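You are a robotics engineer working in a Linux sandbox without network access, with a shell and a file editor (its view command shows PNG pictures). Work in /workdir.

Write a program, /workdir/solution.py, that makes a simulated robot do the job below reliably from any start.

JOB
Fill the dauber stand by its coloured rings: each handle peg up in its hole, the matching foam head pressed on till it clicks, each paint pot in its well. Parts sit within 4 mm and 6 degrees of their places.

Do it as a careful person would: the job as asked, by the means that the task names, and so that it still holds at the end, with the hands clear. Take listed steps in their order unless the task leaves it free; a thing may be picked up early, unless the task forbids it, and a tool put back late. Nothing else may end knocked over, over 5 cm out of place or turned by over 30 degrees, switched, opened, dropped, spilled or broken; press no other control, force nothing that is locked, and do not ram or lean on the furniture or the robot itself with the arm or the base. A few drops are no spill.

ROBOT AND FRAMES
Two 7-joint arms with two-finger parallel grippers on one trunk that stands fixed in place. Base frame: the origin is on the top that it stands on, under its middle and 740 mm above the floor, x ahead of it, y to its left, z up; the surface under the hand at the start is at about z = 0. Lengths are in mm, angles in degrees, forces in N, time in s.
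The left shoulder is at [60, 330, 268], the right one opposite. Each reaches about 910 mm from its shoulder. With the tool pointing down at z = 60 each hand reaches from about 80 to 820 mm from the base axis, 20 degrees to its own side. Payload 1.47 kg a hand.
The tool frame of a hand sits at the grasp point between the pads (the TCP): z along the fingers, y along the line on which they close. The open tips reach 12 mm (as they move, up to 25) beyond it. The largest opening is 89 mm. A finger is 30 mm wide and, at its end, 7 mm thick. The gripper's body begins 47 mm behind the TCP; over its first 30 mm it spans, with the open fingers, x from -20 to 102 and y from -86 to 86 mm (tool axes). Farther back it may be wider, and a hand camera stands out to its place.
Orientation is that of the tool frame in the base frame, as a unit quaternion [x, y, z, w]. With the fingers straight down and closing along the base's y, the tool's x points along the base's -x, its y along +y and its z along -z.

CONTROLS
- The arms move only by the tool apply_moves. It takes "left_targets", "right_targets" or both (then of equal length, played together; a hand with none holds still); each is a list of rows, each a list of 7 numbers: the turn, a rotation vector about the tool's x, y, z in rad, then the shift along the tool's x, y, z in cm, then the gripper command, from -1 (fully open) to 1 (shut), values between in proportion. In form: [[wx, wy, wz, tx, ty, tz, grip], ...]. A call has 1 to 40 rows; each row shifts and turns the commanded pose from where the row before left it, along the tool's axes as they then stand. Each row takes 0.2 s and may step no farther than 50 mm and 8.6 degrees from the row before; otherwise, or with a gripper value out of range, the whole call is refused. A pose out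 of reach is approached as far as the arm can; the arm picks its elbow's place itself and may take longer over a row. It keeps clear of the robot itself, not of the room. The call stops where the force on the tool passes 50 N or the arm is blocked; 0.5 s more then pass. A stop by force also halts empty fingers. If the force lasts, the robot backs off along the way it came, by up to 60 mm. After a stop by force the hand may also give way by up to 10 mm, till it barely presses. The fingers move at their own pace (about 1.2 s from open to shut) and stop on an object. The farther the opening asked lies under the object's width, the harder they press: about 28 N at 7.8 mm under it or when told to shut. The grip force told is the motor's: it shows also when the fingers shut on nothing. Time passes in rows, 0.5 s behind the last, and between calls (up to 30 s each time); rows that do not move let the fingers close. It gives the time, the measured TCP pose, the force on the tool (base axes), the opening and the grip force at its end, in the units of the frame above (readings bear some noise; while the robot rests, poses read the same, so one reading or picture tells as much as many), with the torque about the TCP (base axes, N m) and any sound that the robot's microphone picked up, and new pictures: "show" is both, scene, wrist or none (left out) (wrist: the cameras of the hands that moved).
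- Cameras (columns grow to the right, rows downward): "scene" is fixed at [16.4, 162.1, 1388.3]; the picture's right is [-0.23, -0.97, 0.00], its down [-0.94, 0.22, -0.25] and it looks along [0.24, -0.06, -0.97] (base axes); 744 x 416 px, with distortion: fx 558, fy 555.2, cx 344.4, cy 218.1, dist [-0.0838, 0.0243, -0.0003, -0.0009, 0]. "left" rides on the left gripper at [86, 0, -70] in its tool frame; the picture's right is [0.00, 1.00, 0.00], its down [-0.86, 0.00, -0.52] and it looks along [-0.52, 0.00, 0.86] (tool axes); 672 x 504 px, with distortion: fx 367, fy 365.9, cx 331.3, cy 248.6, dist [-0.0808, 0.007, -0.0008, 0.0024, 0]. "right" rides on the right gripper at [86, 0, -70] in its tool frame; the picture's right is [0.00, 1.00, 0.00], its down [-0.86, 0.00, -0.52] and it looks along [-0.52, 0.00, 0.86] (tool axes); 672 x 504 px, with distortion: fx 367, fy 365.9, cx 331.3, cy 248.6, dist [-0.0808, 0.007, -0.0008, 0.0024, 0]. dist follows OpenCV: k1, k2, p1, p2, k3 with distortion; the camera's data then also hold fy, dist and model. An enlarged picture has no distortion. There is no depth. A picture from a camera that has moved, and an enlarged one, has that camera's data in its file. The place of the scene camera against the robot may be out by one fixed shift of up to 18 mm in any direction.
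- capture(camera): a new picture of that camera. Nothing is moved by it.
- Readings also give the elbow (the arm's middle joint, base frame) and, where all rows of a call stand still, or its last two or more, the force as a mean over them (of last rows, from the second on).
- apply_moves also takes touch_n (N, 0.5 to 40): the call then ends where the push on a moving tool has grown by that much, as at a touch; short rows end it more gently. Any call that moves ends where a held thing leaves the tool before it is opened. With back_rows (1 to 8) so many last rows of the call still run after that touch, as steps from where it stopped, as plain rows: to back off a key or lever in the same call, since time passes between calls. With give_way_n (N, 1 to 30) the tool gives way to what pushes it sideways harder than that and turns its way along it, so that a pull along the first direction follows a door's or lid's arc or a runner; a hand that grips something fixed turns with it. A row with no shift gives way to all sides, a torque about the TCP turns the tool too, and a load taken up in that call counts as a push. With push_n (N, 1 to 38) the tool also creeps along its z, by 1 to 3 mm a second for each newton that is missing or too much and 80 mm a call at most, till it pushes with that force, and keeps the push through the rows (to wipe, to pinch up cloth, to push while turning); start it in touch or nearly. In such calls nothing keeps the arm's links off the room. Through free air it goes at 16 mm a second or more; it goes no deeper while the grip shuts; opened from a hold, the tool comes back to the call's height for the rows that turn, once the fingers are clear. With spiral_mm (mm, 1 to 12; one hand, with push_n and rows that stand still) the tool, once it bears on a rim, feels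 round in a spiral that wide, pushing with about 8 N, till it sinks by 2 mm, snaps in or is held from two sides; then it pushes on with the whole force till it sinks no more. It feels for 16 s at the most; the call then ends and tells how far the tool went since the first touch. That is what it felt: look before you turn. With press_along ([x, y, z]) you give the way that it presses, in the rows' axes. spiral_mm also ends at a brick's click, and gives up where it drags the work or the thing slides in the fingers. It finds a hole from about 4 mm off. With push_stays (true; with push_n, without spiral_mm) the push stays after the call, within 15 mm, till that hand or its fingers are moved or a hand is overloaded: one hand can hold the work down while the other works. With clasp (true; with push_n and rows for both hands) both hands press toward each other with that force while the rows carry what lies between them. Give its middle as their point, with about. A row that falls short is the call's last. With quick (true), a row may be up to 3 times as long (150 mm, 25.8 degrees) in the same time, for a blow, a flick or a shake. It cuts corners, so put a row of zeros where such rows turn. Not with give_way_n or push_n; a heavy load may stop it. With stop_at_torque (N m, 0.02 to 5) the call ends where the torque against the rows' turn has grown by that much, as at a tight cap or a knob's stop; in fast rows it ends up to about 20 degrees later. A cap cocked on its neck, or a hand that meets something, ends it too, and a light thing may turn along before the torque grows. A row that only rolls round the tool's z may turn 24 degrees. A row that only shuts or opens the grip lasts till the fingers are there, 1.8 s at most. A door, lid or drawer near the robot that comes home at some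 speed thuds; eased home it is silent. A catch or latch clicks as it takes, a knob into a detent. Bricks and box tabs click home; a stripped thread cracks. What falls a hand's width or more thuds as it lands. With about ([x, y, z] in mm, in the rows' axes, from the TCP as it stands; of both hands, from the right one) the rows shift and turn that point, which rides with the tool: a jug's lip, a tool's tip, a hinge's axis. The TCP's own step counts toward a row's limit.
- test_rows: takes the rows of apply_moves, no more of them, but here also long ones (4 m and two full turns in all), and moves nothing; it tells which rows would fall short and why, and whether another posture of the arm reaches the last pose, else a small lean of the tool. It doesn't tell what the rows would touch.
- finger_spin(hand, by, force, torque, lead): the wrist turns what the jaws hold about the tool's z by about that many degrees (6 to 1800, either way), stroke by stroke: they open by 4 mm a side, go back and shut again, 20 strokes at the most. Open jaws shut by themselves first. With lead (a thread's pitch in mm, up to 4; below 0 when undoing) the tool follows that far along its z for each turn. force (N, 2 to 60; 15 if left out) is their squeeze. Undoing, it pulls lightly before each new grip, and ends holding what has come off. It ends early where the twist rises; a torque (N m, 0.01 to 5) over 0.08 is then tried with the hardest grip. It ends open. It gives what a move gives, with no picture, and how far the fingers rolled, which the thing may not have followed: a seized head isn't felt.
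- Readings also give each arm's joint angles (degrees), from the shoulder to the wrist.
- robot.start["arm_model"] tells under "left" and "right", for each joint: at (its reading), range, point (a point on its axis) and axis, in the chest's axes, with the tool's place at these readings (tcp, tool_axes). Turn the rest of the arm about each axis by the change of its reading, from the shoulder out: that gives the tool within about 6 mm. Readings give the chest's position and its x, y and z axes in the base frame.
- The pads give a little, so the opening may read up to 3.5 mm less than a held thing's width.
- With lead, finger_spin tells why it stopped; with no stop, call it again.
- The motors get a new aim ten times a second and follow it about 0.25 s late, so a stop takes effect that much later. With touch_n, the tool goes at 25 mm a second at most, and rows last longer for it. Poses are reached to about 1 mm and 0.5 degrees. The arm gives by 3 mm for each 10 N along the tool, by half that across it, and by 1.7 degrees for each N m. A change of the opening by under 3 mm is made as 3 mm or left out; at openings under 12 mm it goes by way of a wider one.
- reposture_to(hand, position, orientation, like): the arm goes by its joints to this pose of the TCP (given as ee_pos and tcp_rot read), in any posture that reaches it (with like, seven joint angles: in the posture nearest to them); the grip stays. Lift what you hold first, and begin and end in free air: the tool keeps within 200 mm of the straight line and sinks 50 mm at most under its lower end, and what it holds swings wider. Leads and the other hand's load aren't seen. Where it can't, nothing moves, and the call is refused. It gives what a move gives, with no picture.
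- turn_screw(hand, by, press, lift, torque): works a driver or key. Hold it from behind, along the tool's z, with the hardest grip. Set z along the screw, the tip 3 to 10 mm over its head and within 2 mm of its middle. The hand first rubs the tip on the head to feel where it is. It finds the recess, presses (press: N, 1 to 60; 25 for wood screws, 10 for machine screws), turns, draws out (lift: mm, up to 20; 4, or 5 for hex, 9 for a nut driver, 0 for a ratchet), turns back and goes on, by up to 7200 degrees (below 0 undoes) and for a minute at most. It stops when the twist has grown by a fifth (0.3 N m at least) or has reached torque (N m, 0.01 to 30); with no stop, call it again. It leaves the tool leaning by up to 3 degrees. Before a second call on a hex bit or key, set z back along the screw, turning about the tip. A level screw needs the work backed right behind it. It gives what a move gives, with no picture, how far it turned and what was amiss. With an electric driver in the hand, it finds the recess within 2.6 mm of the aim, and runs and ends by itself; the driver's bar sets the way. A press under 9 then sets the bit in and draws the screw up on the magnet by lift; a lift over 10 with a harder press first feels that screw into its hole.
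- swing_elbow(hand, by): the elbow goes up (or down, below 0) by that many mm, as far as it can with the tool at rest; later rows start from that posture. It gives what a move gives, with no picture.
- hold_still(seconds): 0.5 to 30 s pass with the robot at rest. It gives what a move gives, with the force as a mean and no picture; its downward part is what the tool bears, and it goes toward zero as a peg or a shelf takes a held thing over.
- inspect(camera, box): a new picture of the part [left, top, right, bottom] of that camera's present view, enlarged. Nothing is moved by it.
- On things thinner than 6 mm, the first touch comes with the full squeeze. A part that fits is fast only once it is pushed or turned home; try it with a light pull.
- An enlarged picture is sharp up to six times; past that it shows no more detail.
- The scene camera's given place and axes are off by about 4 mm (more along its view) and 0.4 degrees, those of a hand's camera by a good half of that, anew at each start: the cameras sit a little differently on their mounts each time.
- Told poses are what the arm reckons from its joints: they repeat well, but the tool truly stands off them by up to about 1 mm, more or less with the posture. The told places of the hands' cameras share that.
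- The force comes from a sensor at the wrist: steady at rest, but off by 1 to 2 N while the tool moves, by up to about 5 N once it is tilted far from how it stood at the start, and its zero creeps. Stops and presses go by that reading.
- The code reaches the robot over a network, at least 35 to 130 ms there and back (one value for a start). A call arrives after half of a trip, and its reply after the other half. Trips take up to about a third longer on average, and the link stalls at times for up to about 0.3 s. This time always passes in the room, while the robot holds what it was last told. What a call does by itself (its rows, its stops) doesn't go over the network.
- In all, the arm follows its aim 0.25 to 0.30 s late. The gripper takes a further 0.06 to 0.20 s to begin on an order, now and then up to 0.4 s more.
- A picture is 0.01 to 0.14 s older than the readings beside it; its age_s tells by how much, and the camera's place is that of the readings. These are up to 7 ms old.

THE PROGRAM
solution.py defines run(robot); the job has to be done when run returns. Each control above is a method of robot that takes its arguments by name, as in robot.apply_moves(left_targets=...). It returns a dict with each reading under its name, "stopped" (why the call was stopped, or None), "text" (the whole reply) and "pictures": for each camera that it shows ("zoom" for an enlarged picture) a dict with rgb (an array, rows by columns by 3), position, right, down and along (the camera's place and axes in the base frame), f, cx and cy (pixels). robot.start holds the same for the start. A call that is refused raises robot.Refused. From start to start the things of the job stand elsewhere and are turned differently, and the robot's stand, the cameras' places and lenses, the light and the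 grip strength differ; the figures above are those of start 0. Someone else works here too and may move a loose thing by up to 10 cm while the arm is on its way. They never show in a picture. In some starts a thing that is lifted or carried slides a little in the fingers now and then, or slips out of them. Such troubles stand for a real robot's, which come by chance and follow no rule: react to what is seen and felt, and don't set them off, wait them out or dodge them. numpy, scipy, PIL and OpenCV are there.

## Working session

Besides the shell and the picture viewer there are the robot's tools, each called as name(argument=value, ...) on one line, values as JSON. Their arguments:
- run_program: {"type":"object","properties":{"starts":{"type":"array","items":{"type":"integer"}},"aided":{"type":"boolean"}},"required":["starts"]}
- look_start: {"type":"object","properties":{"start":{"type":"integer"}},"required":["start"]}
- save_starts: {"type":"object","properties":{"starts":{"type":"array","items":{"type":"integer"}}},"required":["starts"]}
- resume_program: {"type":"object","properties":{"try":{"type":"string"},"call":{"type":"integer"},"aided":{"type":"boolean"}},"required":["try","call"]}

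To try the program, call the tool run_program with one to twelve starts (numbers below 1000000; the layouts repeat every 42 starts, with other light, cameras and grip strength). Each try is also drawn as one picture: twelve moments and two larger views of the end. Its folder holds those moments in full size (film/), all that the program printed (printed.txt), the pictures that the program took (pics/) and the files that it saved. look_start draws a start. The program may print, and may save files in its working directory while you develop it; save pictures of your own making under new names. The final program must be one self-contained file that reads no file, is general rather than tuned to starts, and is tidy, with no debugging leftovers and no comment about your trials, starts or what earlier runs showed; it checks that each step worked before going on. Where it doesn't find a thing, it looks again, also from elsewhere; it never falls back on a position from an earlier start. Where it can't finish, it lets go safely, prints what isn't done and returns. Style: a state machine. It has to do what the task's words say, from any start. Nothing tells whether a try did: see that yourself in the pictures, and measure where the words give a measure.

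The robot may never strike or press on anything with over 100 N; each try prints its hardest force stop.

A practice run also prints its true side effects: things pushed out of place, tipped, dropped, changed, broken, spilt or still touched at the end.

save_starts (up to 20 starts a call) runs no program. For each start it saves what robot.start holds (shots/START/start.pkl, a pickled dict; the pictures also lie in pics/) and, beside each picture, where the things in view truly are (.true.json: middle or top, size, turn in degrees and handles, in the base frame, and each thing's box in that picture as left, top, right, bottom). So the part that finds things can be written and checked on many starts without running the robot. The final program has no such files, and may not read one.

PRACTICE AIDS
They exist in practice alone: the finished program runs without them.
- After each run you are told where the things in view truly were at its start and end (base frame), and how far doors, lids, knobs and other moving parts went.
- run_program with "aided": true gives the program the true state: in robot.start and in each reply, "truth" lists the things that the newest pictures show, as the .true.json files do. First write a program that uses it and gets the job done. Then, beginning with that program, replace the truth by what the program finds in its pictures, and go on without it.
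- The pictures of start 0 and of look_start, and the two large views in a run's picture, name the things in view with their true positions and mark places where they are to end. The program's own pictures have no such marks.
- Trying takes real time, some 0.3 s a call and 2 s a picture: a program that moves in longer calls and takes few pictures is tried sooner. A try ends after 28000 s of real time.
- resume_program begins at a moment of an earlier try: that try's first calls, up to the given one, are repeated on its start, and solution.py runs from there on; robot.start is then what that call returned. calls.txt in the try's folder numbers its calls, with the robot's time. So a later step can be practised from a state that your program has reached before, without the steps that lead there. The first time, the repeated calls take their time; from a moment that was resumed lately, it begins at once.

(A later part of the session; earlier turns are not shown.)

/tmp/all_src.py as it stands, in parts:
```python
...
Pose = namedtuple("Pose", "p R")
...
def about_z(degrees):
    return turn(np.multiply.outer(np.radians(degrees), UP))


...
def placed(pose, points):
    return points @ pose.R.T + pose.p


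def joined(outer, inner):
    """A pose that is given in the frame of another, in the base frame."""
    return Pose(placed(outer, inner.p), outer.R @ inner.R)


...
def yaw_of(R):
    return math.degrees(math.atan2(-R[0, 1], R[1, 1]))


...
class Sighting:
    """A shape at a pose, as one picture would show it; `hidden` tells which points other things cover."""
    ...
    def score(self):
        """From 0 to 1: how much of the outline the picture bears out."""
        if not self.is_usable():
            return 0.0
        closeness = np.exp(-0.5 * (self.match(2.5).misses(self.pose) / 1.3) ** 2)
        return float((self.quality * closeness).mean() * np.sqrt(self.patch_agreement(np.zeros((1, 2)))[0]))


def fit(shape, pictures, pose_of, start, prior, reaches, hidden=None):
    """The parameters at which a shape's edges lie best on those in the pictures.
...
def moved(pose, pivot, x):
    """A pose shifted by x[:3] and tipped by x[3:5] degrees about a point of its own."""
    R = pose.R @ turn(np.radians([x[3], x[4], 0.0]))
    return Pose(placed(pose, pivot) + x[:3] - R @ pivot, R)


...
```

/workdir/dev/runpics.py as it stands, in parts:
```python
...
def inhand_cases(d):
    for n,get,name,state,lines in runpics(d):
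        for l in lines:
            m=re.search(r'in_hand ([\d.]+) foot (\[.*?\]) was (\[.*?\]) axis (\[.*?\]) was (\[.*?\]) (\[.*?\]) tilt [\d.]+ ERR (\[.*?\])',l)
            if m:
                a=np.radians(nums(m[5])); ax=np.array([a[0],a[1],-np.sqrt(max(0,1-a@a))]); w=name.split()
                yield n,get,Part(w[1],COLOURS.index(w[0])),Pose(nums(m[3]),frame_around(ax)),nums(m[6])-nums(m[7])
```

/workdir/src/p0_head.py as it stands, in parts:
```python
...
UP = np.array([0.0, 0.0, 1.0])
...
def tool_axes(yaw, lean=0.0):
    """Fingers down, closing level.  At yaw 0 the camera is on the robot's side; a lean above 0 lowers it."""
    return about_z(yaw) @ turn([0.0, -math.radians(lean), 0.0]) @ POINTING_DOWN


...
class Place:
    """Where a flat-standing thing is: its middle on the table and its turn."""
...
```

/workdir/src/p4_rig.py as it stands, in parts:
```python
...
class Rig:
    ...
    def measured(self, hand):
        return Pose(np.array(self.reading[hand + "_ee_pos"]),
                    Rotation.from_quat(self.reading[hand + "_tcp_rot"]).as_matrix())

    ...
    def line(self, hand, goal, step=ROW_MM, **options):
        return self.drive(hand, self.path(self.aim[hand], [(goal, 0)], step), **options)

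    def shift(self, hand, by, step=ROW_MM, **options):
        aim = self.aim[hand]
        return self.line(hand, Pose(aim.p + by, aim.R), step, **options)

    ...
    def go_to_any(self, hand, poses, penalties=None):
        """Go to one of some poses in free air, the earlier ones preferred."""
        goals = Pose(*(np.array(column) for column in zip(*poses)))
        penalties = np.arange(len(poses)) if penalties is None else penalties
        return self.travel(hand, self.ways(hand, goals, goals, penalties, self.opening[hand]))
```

```bash
cd /workdir && cat > dev/v13.py <<'E'
from runpics import *
np.set_printoptions(precision=1,floatmode='fixed',sign='+')
ims=[]; E={}
for d in ['012_start1','011_start0','012_start10','012_start6','012_start19']:
    last=None
    for n,get,part,held,true in inhand_cases('/workdir/runs/'+d):
        if last==(n-1,part.name) or d=='012_start1' and n>42: continue
        last=(n,part.name)
        P=get(); tool=P.tool; pivot=part.solid.middle; L=about_z(yaw_of(tool.R)); ax=held.R[:,2]
        squash = np.diag([1.0, min(1.0, P.width / (2 * part.solid.radius)) if part.kind == "head" else 1.0, 1.0])
        def pose_of(x):
            pose = moved(held, pivot, x); return joined(tool, Pose(squash @ pose.p, squash @ pose.R))
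        s=f"{d[4:]:8s} {n} {part.name:14s} w{P.width} lean {math.degrees(math.asin(-(L.T@tool.R)[2,0])):3.0f} prior {(placed(joined(tool,held),pivot)-true)@L}"
        E.setdefault((part.kind,'prior'),[]).append((placed(joined(tool,held),pivot)-true)@L)
        for sg,tl in ((1,2),(.35,1),(.15,.5)):
            best=[]
            for sl in (0,4,9,-5):
                start=np.append(-sl*ax,[0,0.])
                x=fit(part.solid,[P],pose_of,start,lambda x:np.append(((x-start)[:3]@held.R)/(sg,max(sg,.5),3.0),x[3:]/tl),(9,4,2))
                S=Sighting(P,part.solid,pose_of(x)); best.append((S.score()-.003*abs(sl),x,S))
            sc,x,S=max(best,key=lambda b:b[0]); pose=joined(tool,moved(held,pivot,x)); e=(placed(pose,pivot)-true)@L
            s+=f" | {sc:.2f} {e} {np.degrees(pose.R[:,2]@L)[0]:+.1f}"; E.setdefault((part.kind,sg),[]).append(e)
        if part.kind!='handle': print(s)
for k,v in E.items(): print(k,np.mean(v,0),np.std(v,0))
E
cd dev; OMP_NUM_THREADS=1 python v13.py
```

```text
start1   31 green head     w40.5 lean  -0 prior [-0.5 +0.2 -0.6] | 0.79 [-0.2 +0.4 +0.2] +0.8 | 0.78 [-0.3 +0.4 +0.3] +0.6 | 0.78 [-0.4 +0.4 +0.5] +0.2
start1   34 red head       w40.1 lean  12 prior [+0.7 -0.2 -0.8] | 0.79 [+0.2 +0.0 +0.1] -0.8 | 0.78 [+0.4 +0.0 +0.1] -0.6 | 0.74 [+0.6 -0.0 -0.1] -0.4
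start1   39 pink head      w40.1 lean  -0 prior [-0.1 +0.2 -1.0] | 0.88 [-0.5 +0.3 -0.4] +0.4 | 0.87 [-0.4 +0.3 -0.5] +0.3 | 0.85 [-0.3 +0.3 -0.6] +0.2
start1   42 white head     w34.3 lean -24 prior [-0.9 +0.1 -4.5] | 0.72 [-1.5 +0.2 +0.2] +0.7 | 0.71 [-1.4 +0.2 -0.0] +0.7 | 0.67 [-0.8 +0.2 -4.9] -0.2
start0   32 green head     w40.1 lean  -0 prior [+1.1 +0.4 +0.2] | 0.88 [+0.3 +0.7 +0.1] +0.8 | 0.87 [+0.5 +0.7 -0.1] +0.6 | 0.79 [+0.9 +0.6 -0.4] +0.2
start0   35 red head       w40.1 lean   0 prior [+1.0 +0.1 -0.4] | 0.90 [+0.7 +0.4 -0.6] +0.9 | 0.90 [+0.8 +0.4 -0.6] +0.7 | 0.88 [+0.9 +0.4 -0.7] +0.3
start0   38 pink head      w40.1 lean  -0 prior [+0.3 +0.2 -1.0] | 0.74 [+0.7 +0.4 -1.0] +0.6 | 0.73 [+0.6 +0.4 -0.9] +0.3 | 0.72 [+0.4 +0.5 -0.8] +0.1
start0   41 purple head    w40.1 lean  24 prior [+0.5 +0.1 -0.8] | 0.77 [+0.3 +0.5 -0.9] -0.0 | 0.77 [+0.4 +0.5 -0.9] -0.1 | 0.76 [+0.4 +0.5 -0.9] -0.0
start0   44 white head     w40.1 lean -24 prior [-0.3 +1.6 -0.8] | 0.74 [-0.5 +1.9 -0.3] +0.9 | 0.72 [-0.5 +1.9 -0.2] +0.6 | 0.70 [-0.4 +1.9 -0.4] +0.4
start0   47 purple pot     w34.1 lean  24 prior [+1.3 -0.7 -0.7] | 0.56 [+1.0 -0.4 -0.8] -0.6 | 0.55 [+1.1 -0.4 -0.8] -0.6 | 0.55 [+1.2 -0.4 -0.9] -0.4
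start0   50 green pot      w33.6 lean  24 prior [+0.4 -1.0 +3.0] | 0.67 [+0.9 -0.6 -0.2] -1.3 | 0.66 [+0.7 -0.6 -0.2] -1.2 | 0.66 [+0.5 -0.6 -0.1] -1.0
start0   53 white pot      w34.1 lean  24 prior [+1.5 -1.1 -0.8] | 0.70 [+1.1 -0.8 -0.7] -0.0 | 0.70 [+1.3 -0.8 -0.8] +0.1 | 0.70 [+1.4 -0.8 -0.9] +0.1
start0   56 pink pot       w33.6 lean  25 prior [+0.3 -0.5 +2.9] | 0.70 [-0.2 -0.3 +0.8] -0.8 | 0.69 [-0.0 -0.3 +0.7] -0.8 | 0.68 [+0.2 -0.3 +0.6] -0.7
start0   59 red pot        w34.1 lean  24 prior [+0.3 +0.4 +0.4] | 0.64 [+0.3 +0.6 +0.7] -0.4 | 0.64 [+0.3 +0.5 +0.7] -0.4 | 0.64 [+0.3 +0.5 +0.7] -0.4
start10  32 green head     w40.0 lean   0 prior [-0.2 +0.1 -0.8] | 0.78 [-0.5 -0.2 -0.0] +0.2 | 0.77 [-0.4 -0.2 -0.1] -0.1 | 0.77 [-0.3 -0.2 -0.2] -0.3
start10  35 pink head      w40.3 lean   0 prior [+0.1 +0.3 -1.0] | 0.75 [+0.1 +0.0 -0.3] +0.6 | 0.74 [+0.1 +0.0 -0.3] +0.4 | 0.75 [+0.1 +0.0 -0.3] +0.2
start10  38 purple head    w40.0 lean  12 prior [+0.5 -0.4 -0.8] | 0.84 [-0.0 -0.7 +0.3] -0.7 | 0.84 [+0.2 -0.7 +0.2] -0.5 | 0.82 [+0.4 -0.7 +0.0] -0.2
start10  41 white head     w40.0 lean  24 prior [-0.2 +0.1 -0.3] | 0.63 [-0.7 -0.1 -0.1] +1.7 | 0.60 [-0.3 +0.0 -0.3] +0.2 | 0.59 [-0.2 +0.1 -0.3] -0.2
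start10  45 white pot      w34.1 lean  24 prior [+0.2 -0.7 -0.4] | 0.67 [+0.1 -1.0 -0.2] +0.1 | 0.67 [+0.1 -1.0 -0.2] +0.1 | 0.67 [+0.2 -1.0 -0.2] +0.1
start10  48 purple pot     w33.5 lean  24 prior [-0.3 -0.3 +4.7] | 0.64 [-0.5 -0.6 +0.1] -0.4 | 0.65 [-0.4 -0.6 +0.1] -0.4 | 0.64 [-0.3 -0.6 +0.0] -0.4
start10  52 green pot      w34.1 lean  24 prior [-1.5 -0.7 +0.1] | 0.64 [-0.0 -1.0 +0.0] -0.9 | 0.60 [-1.0 -1.0 +0.6] -1.4 | 0.57 [-1.3 -1.0 +0.7] -1.1
start10  55 pink pot       w33.5 lean  25 prior [-0.2 -0.2 +0.6] | 0.62 [-0.2 -0.2 +0.8] -1.3 | 0.62 [-0.2 -0.2 +0.8] -1.2 | 0.61 [-0.2 -0.2 +0.8] -0.9
start10  58 red pot        w33.5 lean   1 prior [+0.9 -0.4 +5.8] | 0.84 [-0.2 -0.4 +0.4] -0.2 | 0.83 [-0.0 -0.4 +0.2] -0.2 | 0.76 [+0.5 -0.4 -0.3] -0.3
start10  62 pink pot       w33.5 lean  24 prior [-0.0 -0.8 +3.5] | 0.68 [-0.6 -0.9 +0.1] -0.5 | 0.70 [-0.4 -0.9 +0.0] -0.5 | 0.68 [-0.1 -0.9 -0.1] -0.5
start10  65 green pot      w34.1 lean  24 prior [-0.3 +0.2 +0.5] | 0.62 [+0.1 -0.1 +0.4] -0.9 | 0.62 [-0.0 -0.1 +0.4] -0.8 | 0.62 [-0.2 -0.1 +0.5] -0.7
start10  68 green pot      w34.1 lean  24 prior [-0.9 -0.3 -0.6] | 0.65 [-0.7 -0.6 -0.6] -0.3 | 0.65 [-0.8 -0.6 -0.5] -0.3 | 0.65 [-0.8 -0.6 -0.5] -0.2
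start10  71 pink pot       w33.5 lean  24 prior [+0.0 +0.0 +0.5] | 0.65 [-0.6 +0.0 +0.6] -0.6 | 0.64 [-0.3 +0.0 +0.5] -0.6 | 0.65 [-0.1 +0.0 +0.4] -0.5
start10  74 pink pot       w33.5 lean  24 prior [+0.2 -0.1 +2.5] | 0.68 [-0.2 -0.1 +0.0] -0.3 | 0.68 [-0.1 -0.1 -0.0] -0.3 | 0.68 [+0.1 -0.1 -0.1] -0.3
start6   31 green head     w40.3 lean   0 prior [-0.5 -0.0 -0.7] | 0.90 [-0.5 +0.1 -0.4] +0.4 | 0.89 [-0.5 +0.1 -0.4] +0.2 | 0.88 [-0.5 +0.1 -0.4] -0.2
start6   34 red head       w40.0 lean -12 prior [-0.3 -0.5 -0.5] | 0.89 [+0.1 -0.4 -0.2] +0.6 | 0.88 [-0.1 -0.4 -0.0] +0.2 | 0.87 [-0.2 -0.4 +0.1] -0.2
start6   37 pink head      w40.0 lean   0 prior [+0.3 +0.4 -0.9] | 0.86 [+0.0 +0.5 -0.4] +0.2 | 0.85 [+0.1 +0.5 -0.4] +0.2 | 0.84 [+0.2 +0.5 -0.5] -0.0
start6   40 purple head    w40.0 lean  24 prior [-0.5 +0.2 -0.4] | 0.73 [-1.3 +0.3 -0.0] +1.6 | 0.72 [-0.6 +0.4 -0.1] +0.2 | 0.70 [-0.5 +0.3 -0.2] -0.1
start6   43 white head     w34.3 lean -61 prior [+0.1 -0.4 -0.3] | 0.54 [+0.1 -0.5 -0.0] -0.5 | 0.54 [+0.1 -0.4 +0.0] -0.6 | 0.54 [+0.1 -0.4 +0.0] -0.6
start6   46 white head     w40.0 lean -12 prior [+0.8 -0.2 -0.0] | 0.75 [+0.2 -0.1 +0.4] -0.9 | 0.75 [+0.5 -0.1 +0.1] -0.2 | 0.72 [+0.7 -0.1 -0.2] -0.0
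start6   49 purple pot     w33.5 lean  24 prior [-0.7 +0.7 +0.1] | 0.60 [-0.9 +0.9 +0.2] -0.7 | 0.60 [-0.8 +0.9 +0.1] -0.6 | 0.61 [-0.8 +0.9 +0.1] -0.5
start6   52 green pot      w33.5 lean  24 prior [-0.1 +0.9 -0.2] | 0.63 [-0.4 +1.0 -0.0] -0.5 | 0.62 [-0.3 +1.0 -0.1] -0.6 | 0.61 [-0.2 +1.0 -0.2] -0.5
start6   55 white pot      w34.1 lean  24 prior [-0.5 +0.7 -0.9] | 0.67 [-0.6 +0.8 -0.6] +0.2 | 0.67 [-0.5 +0.8 -0.6] +0.2 | 0.66 [-0.5 +0.8 -0.6] +0.1
start6   58 pink pot       w34.1 lean  24 prior [+1.5 -0.1 +0.9] | 0.73 [+1.3 -0.0 +1.0] -0.6 | 0.72 [+1.3 -0.0 +0.9] -0.5 | 0.71 [+1.4 -0.0 +0.9] -0.5
start19  31 green head     w40.0 lean  -0 prior [-0.3 -0.3 -0.4] | 0.90 [-0.3 -0.4 -0.2] +0.8 | 0.89 [-0.2 -0.4 -0.2] +0.5 | 0.88 [-0.3 -0.4 -0.2] +0.2
start19  34 purple head    w40.5 lean  12 prior [+0.3 +0.5 -0.8] | 0.84 [+0.4 +0.6 -0.4] -0.4 | 0.84 [+0.3 +0.6 -0.3] -0.3 | 0.84 [+0.3 +0.6 -0.3] -0.2
start19  39 red head       w39.6 lean  24 prior [+0.9 +0.8 -0.7] | 0.73 [+0.2 +0.8 -0.1] +0.3 | 0.71 [+0.6 +0.8 -0.2] -0.2 | 0.68 [+0.9 +0.9 -0.4] -0.3
start19  42 pink head      w40.5 lean   0 prior [-0.1 +1.1 -0.2] | 0.85 [-0.4 +1.1 -0.4] +0.5 | 0.85 [-0.3 +1.1 -0.4] +0.4 | 0.84 [-0.2 +1.1 -0.5] +0.2
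start19  45 white head     w40.0 lean  24 prior [+0.1 +0.8 -0.4] | 0.56 [+0.2 +0.8 -0.5] +1.9 | 0.54 [+0.1 +0.8 -0.5] +0.5 | 0.53 [+0.1 +0.8 -0.4] -0.1
start19  48 purple pot     w34.0 lean  24 prior [+0.9 +1.3 -0.4] | 0.55 [+0.7 +1.3 -0.4] -0.5 | 0.55 [+0.8 +1.3 -0.4] -0.5 | 0.54 [+0.8 +1.2 -0.5] -0.4
start19  51 green pot      w33.7 lean  24 prior [-0.2 +1.1 -0.3] | 0.73 [+0.2 +1.0 -0.3] -0.6 | 0.73 [+0.1 +1.0 -0.3] -0.5 | 0.73 [-0.1 +1.0 -0.2] -0.4
start19  54 white pot      w33.7 lean -62 prior [+0.3 -1.0 -0.1] | 0.75 [-0.6 -1.2 -0.5] +1.2 | 0.76 [-0.1 -1.1 -0.1] -0.1 | 0.77 [+0.1 -1.0 +0.1] -0.3
start19  57 white pot      w33.7 lean  24 prior [+0.4 +0.4 +0.3] | 0.70 [+0.5 +0.3 +0.2] +0.1 | 0.70 [+0.4 +0.3 +0.3] +0.0 | 0.68 [+0.4 +0.3 +0.3] -0.2
start19  60 pink pot       w33.7 lean  24 prior [+0.4 +0.2 +0.1] | 0.71 [+0.6 +0.2 +0.2] -0.6 | 0.70 [+0.5 +0.2 +0.2] -0.5 | 0.70 [+0.4 +0.2 +0.2] -0.4
start19  63 red pot        w34.0 lean  24 prior [+0.5 -0.0 +0.1] | 0.64 [+0.4 -0.0 +0.5] -0.8 | 0.64 [+0.4 -0.0 +0.5] -0.8 | 0.64 [+0.5 -0.0 +0.5] -0.7
start19  66 green pot      w34.0 lean  24 prior [+0.4 +0.6 -0.2] | 0.65 [+0.6 +0.5 -0.5] -0.8 | 0.65 [+0.5 +0.5 -0.5] -0.7 | 0.64 [+0.4 +0.5 -0.5] -0.6
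start19  69 green pot      w34.0 lean  24 prior [+1.3 +0.8 -0.3] | 0.64 [+1.5 +0.8 -0.5] -1.1 | 0.64 [+1.4 +0.8 -0.5] -1.1 | 0.64 [+1.3 +0.8 -0.5] -0.9
start19  72 green pot      w34.0 lean  24 prior [+0.5 +0.5 -0.0] | 0.63 [+0.1 +0.4 -0.0] -0.5 | 0.63 [+0.3 +0.4 -0.1] -0.5 | 0.62 [+0.4 +0.4 -0.1] -0.5
('handle', 'prior') [+0.3 +0.0 +0.2] [+0.5 +0.4 +1.8]
('handle', 1) [+1.0 +0.1 -0.5] [+0.8 +0.5 +0.7]
('handle', 0.35) [+0.4 +0.0 +0.1] [+0.6 +0.4 +0.5]
('handle', 0.15) [+0.3 +0.0 +0.2] [+0.5 +0.4 +0.5]
('head', 'prior') [+0.1 +0.2 -0.7] [+0.5 +0.5 +0.8]
('head', 1) [-0.1 +0.3 -0.2] [+0.5 +0.6 +0.3]
('head', 0.35) [-0.0 +0.3 -0.2] [+0.5 +0.5 +0.3]
('head', 0.15) [+0.1 +0.3 -0.5] [+0.5 +0.5 +1.0]
('pot', 'prior') [+0.2 -0.0 +0.8] [+0.7 +0.7 +1.7]
('pot', 1) [+0.1 -0.0 +0.0] [+0.6 +0.7 +0.5]
('pot', 0.35) [+0.2 -0.0 +0.0] [+0.6 +0.7 +0.5]
('pot', 0.15) [+0.2 -0.0 +0.0] [+0.7 +0.7 +0.5]
```

```bash
cd /workdir && cat src/p0_head.py src/p1_sight.py src/p2_room.py src/p3_eyes.py src/p4_rig.py > solution.py && cat >> solution.py <<'E'

def run(robot):
    np.set_printoptions(precision=1,suppress=True,linewidth=250,floatmode='fixed',sign='+')
    rig=Rig(robot); room=rig.room; F=open('out.txt','w')
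    rig.go_to_any('right',[Pose(np.array([400.,-400,350]),tool_axes(180.))])
    room.stand=Place(np.array([318.,80]),0.); room.board=Place(np.array([380.,80]),0.)
    rng=np.random.default_rng(0)
    for h,p,yaw,lean in [('right',(300,-60,125),0,24),('right',(347,-148,170),-105,0),('right',(347,-20,170),-30,12),('right',(347,240,170),-105,0),('right',(300,10,125),0,24),
                         ('right',(400,-450,300),0,0),('left',(347,50,170),-150,0),('left',(347,116,170),105,12),('left',(300,44,125),0,24),('left',(400,150,170),150,0)]:
        g=Pose(np.array(p,float),tool_axes(yaw,lean)); hov=Pose(g.p+35*UP,g.R)
        try: rig.go_to_any(h,[hov])
        except Setback as e: print(e,file=F); continue
        if p[2]>250: continue
        for name,stages,gain in (('open',(28,21,14),0),('3st',(28,21,14),1),('2st',(24,14),1),('4st.6',(29,24,19,14),.6)):
            rig.line(h,Pose(hov.p+np.append(rng.normal(0,15,2),30),g.R)); rig.line(h,hov); rig.shift(h,np.zeros(3)); m=rig.measured(h); s=f"{h[0]} {p} {name:6s} {(m.p-hov.p)[:2]}"
            rig.aim[h]=m
            for k,z in enumerate(stages):
                t=Pose(g.p+z*UP,g.R); rig.line(h,t,8.); m=rig.measured(h); s+=f" {(m.p-t.p)[:2]}"
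                rig.aim[h]=Pose(t.p+gain*(m.p-t.p),g.R)
            t=Pose(g.p+6*UP,g.R); rig.line(h,t,3.,touch_n=5.); m=rig.measured(h); s+=f" => {(m.p-t.p)[:2]} {np.hypot(*(m.p-t.p)[:2]):.2f}"
            print(s,file=F,flush=True)
E
```

```text
(no output)
```

run_program(starts=[0], aided=true)

```text
start 0: the program ran to its end; ended at 244 s after 247 calls; force stops 0; side effects: none; picture: runs/015_start0/film.png
truly, at the start (base frame, mm): white dauber handle middle [337.0, 298.0, 57.0], turned -90.0 degrees; white paint pot middle [344.0, -321.0, 32.0], turned 101.0 degrees; pink dauber handle middle [255.0, 298.0, 57.0], turned -90.0 degrees; pink paint pot middle [488.0, 209.0, 32.0], turned 148.0 degrees; purple dauber handle middle [337.0, 374.0, 57.0], turned -90.0 degrees; purple paint pot middle [409.0, -41.0, 32.0], turned -35.0 degrees; red dauber handle middle [255.0, 450.0, 57.0], turned -90.0 degrees; red paint pot middle [392.0, 402.0, 32.0], turned 179.0 degrees; green dauber handle middle [255.0, 374.0, 57.0], turned -90.0 degrees; green paint pot middle [461.0, -178.0, 32.0], turned 162.0 degrees; white foam head middle [229.0, -316.0, 30.0], turned -81.0 degrees; pink foam head middle [337.0, -214.0, 30.0], turned -90.0 degrees; purple foam head middle [160.0, -196.0, 21.0], turned -32.0 degrees; red foam head middle [212.0, -82.0, 30.0], turned -170.0 degrees; green foam head middle [312.0, -118.0, 30.0], turned 2.0 degrees; dauber stand middle [318.0, 80.0, 29.0], turned -90.0 degrees
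truly, at the end (base frame, mm): white dauber handle middle [337.0, 298.0, 57.0], turned -90.0 degrees; white paint pot middle [344.0, -321.0, 32.0], turned 101.0 degrees; pink dauber handle middle [255.0, 298.0, 57.0], turned -90.0 degrees; pink paint pot middle [488.0, 209.0, 32.0], turned 148.0 degrees; purple dauber handle middle [337.0, 374.0, 57.0], turned -90.0 degrees; purple paint pot middle [409.0, -41.0, 32.0], turned -35.0 degrees; red dauber handle middle [255.0, 450.0, 57.0], turned -90.0 degrees; red paint pot middle [392.0, 402.0, 32.0], turned 179.0 degrees; green dauber handle middle [255.0, 374.0, 57.0], turned -90.0 degrees; green paint pot middle [461.0, -178.0, 32.0], turned 162.0 degrees; white foam head middle [229.0, -316.0, 30.0], turned -81.0 degrees; pink foam head middle [337.0, -214.0, 30.0], turned -90.0 degrees; purple foam head middle [160.0, -196.0, 21.0], turned -32.0 degrees; red foam head middle [212.0, -82.0, 30.0], turned -170.0 degrees; green foam head middle [312.0, -118.0, 30.0], turned 2.0 degrees; dauber stand middle [318.0, 80.0, 29.0], turned -90.0 degrees
```

```bash
cd /workdir && cat runs/015_start0/out.txt
```

```text
r (300, -60, 125) open   [-0.1 +0.2] [+0.2 +0.9] [+0.3 +1.1] [+0.3 +0.4] => [+0.5 +0.8] 0.94
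r (300, -60, 125) 3st    [+0.1 +1.0] [+0.2 -0.5] [-0.7 +0.2] [+0.4 +0.0] => [+0.3 +0.0] 0.30
r (300, -60, 125) 2st    [-0.6 +0.0] [+1.1 +0.2] [-0.4 -0.3] => [-0.1 -0.3] 0.32
r (300, -60, 125) 4st.6  [+0.5 -0.1] [-0.8 -0.3] [-0.6 +0.2] [+0.8 -0.2] [-0.3 +0.4] => [-0.2 +0.3] 0.36
r (347, -148, 170) open   [+0.0 +0.2] [-0.3 +0.1] [+0.7 +0.2] [+0.8 +0.4] => [+1.0 +0.4] 1.08
r (347, -148, 170) 3st    [+0.2 +0.3] [+0.2 -0.9] [-0.1 +1.2] [+0.7 -0.6] => [-0.7 +0.3] 0.76
r (347, -148, 170) 2st    [-0.8 -0.1] [+0.4 +0.4] [-0.5 +0.0] => [+0.2 +0.0] 0.20
r (347, -148, 170) 4st.6  [-0.1 -0.7] [+0.5 +0.6] [+0.4 -0.5] [-0.5 +0.1] [+0.0 +0.4] => [+0.2 +0.4] 0.45
r (347, -20, 170) open   [+0.5 +0.3] [-0.3 -0.4] [-0.5 -0.1] [-0.2 -0.1] => [+0.0 +0.0] 0.00
r (347, -20, 170) 3st    [-0.6 +0.1] [+0.3 -1.1] [-0.3 +0.8] [-0.2 -0.1] => [+0.8 +0.4] 0.89
r (347, -20, 170) 2st    [+0.2 -0.2] [+0.4 +0.1] [+0.3 +0.0] => [-0.5 +0.2] 0.54
r (347, -20, 170) 4st.6  [-0.6 +0.5] [+0.8 -0.1] [-0.2 -0.9] [-0.3 +0.9] [+0.0 -0.4] => [+0.3 +0.0] 0.30
no way for the right hand
r (300, 10, 125) open   [-0.1 -0.4] [+0.0 +0.4] [-0.8 +0.1] [-0.7 +0.6] => [-0.5 +0.5] 0.71
r (300, 10, 125) 3st    [-0.3 +0.0] [+0.0 +0.3] [+0.0 +0.0] [+0.0 +0.2] => [+0.0 -0.5] 0.50
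r (300, 10, 125) 2st    [+0.2 -0.3] [+0.4 -0.4] [-0.4 +0.6] => [+0.3 -0.3] 0.42
r (300, 10, 125) 4st.6  [-0.1 -0.3] [-0.2 +0.2] [+0.3 -0.2] [+0.6 +0.1] [+0.4 +0.3] => [-0.2 -0.2] 0.28
l (347, 50, 170) open   [+0.1 +0.1] [+0.2 -0.1] [+0.2 -0.4] [+0.7 +0.3] => [+0.2 +0.0] 0.20
l (347, 50, 170) 3st    [-0.4 -0.1] [+0.5 +0.5] [-0.2 -0.7] [+0.6 +0.4] => [-0.4 +0.3] 0.50
l (347, 50, 170) 2st    [-0.4 +0.1] [-0.3 +0.2] [+0.4 -0.1] => [-0.4 -0.3] 0.50
l (347, 50, 170) 4st.6  [-0.2 +0.2] [+0.3 -0.1] [+0.4 -0.3] [+0.5 -0.2] [-0.6 +0.0] => [-0.2 +0.3] 0.36
l (347, 116, 170) open   [+0.1 +0.4] [+0.1 -0.6] [-0.3 -0.1] [-0.1 -0.3] => [+0.2 -0.4] 0.45
l (347, 116, 170) 3st    [+0.4 -0.5] [-0.2 -0.4] [+0.1 +0.3] [-0.4 +0.1] => [-0.2 -0.1] 0.22
l (347, 116, 170) 2st    [-0.5 -0.2] [+0.5 +0.0] [+0.4 +0.4] => [-0.7 +0.3] 0.76
l (347, 116, 170) 4st.6  [-0.4 +0.4] [+0.0 +0.2] [+0.2 -0.2] [+0.0 -0.1] [+0.0 -0.3] => [+0.5 -0.5] 0.71
l (300, 44, 125) open   [-0.3 +0.1] [+0.1 -0.5] [-0.1 -0.8] [+0.3 -0.4] => [+0.3 -0.2] 0.36
l (300, 44, 125) 3st    [-0.1 -0.4] [+0.3 +0.4] [+0.5 -0.4] [-0.7 -0.4] => [+0.3 +0.6] 0.67
l (300, 44, 125) 2st    [-0.1 +0.2] [+0.2 -0.1] [+0.0 -0.2] => [+0.6 +0.8] 1.00
l (300, 44, 125) 4st.6  [+0.3 +0.6] [+0.0 -0.4] [+0.1 +0.5] [+0.1 +0.2] [+0.1 -0.1] => [+0.2 -0.1] 0.22
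l (400, 150, 170) open   [-1.0 +0.7] [+0.5 -1.0] [+1.0 -0.9] [+0.6 -0.7] => [+0.3 -1.0] 1.04
l (400, 150, 170) 3st    [+0.0 -0.3] [+0.5 -0.1] [-0.1 +0.0] [-0.3 +0.1] => [+0.2 -0.4] 0.45
l (400, 150, 170) 2st    [+0.6 -0.4] [+0.2 -0.2] [-0.1 +0.0] => [-0.1 +0.1] 0.14
l (400, 150, 170) 4st.6  [-0.2 +0.6] [-0.1 -0.8] [+0.0 +0.3] [+0.1 -0.8] [-0.6 +0.6] => [+0.3 +0.3] 0.42
```

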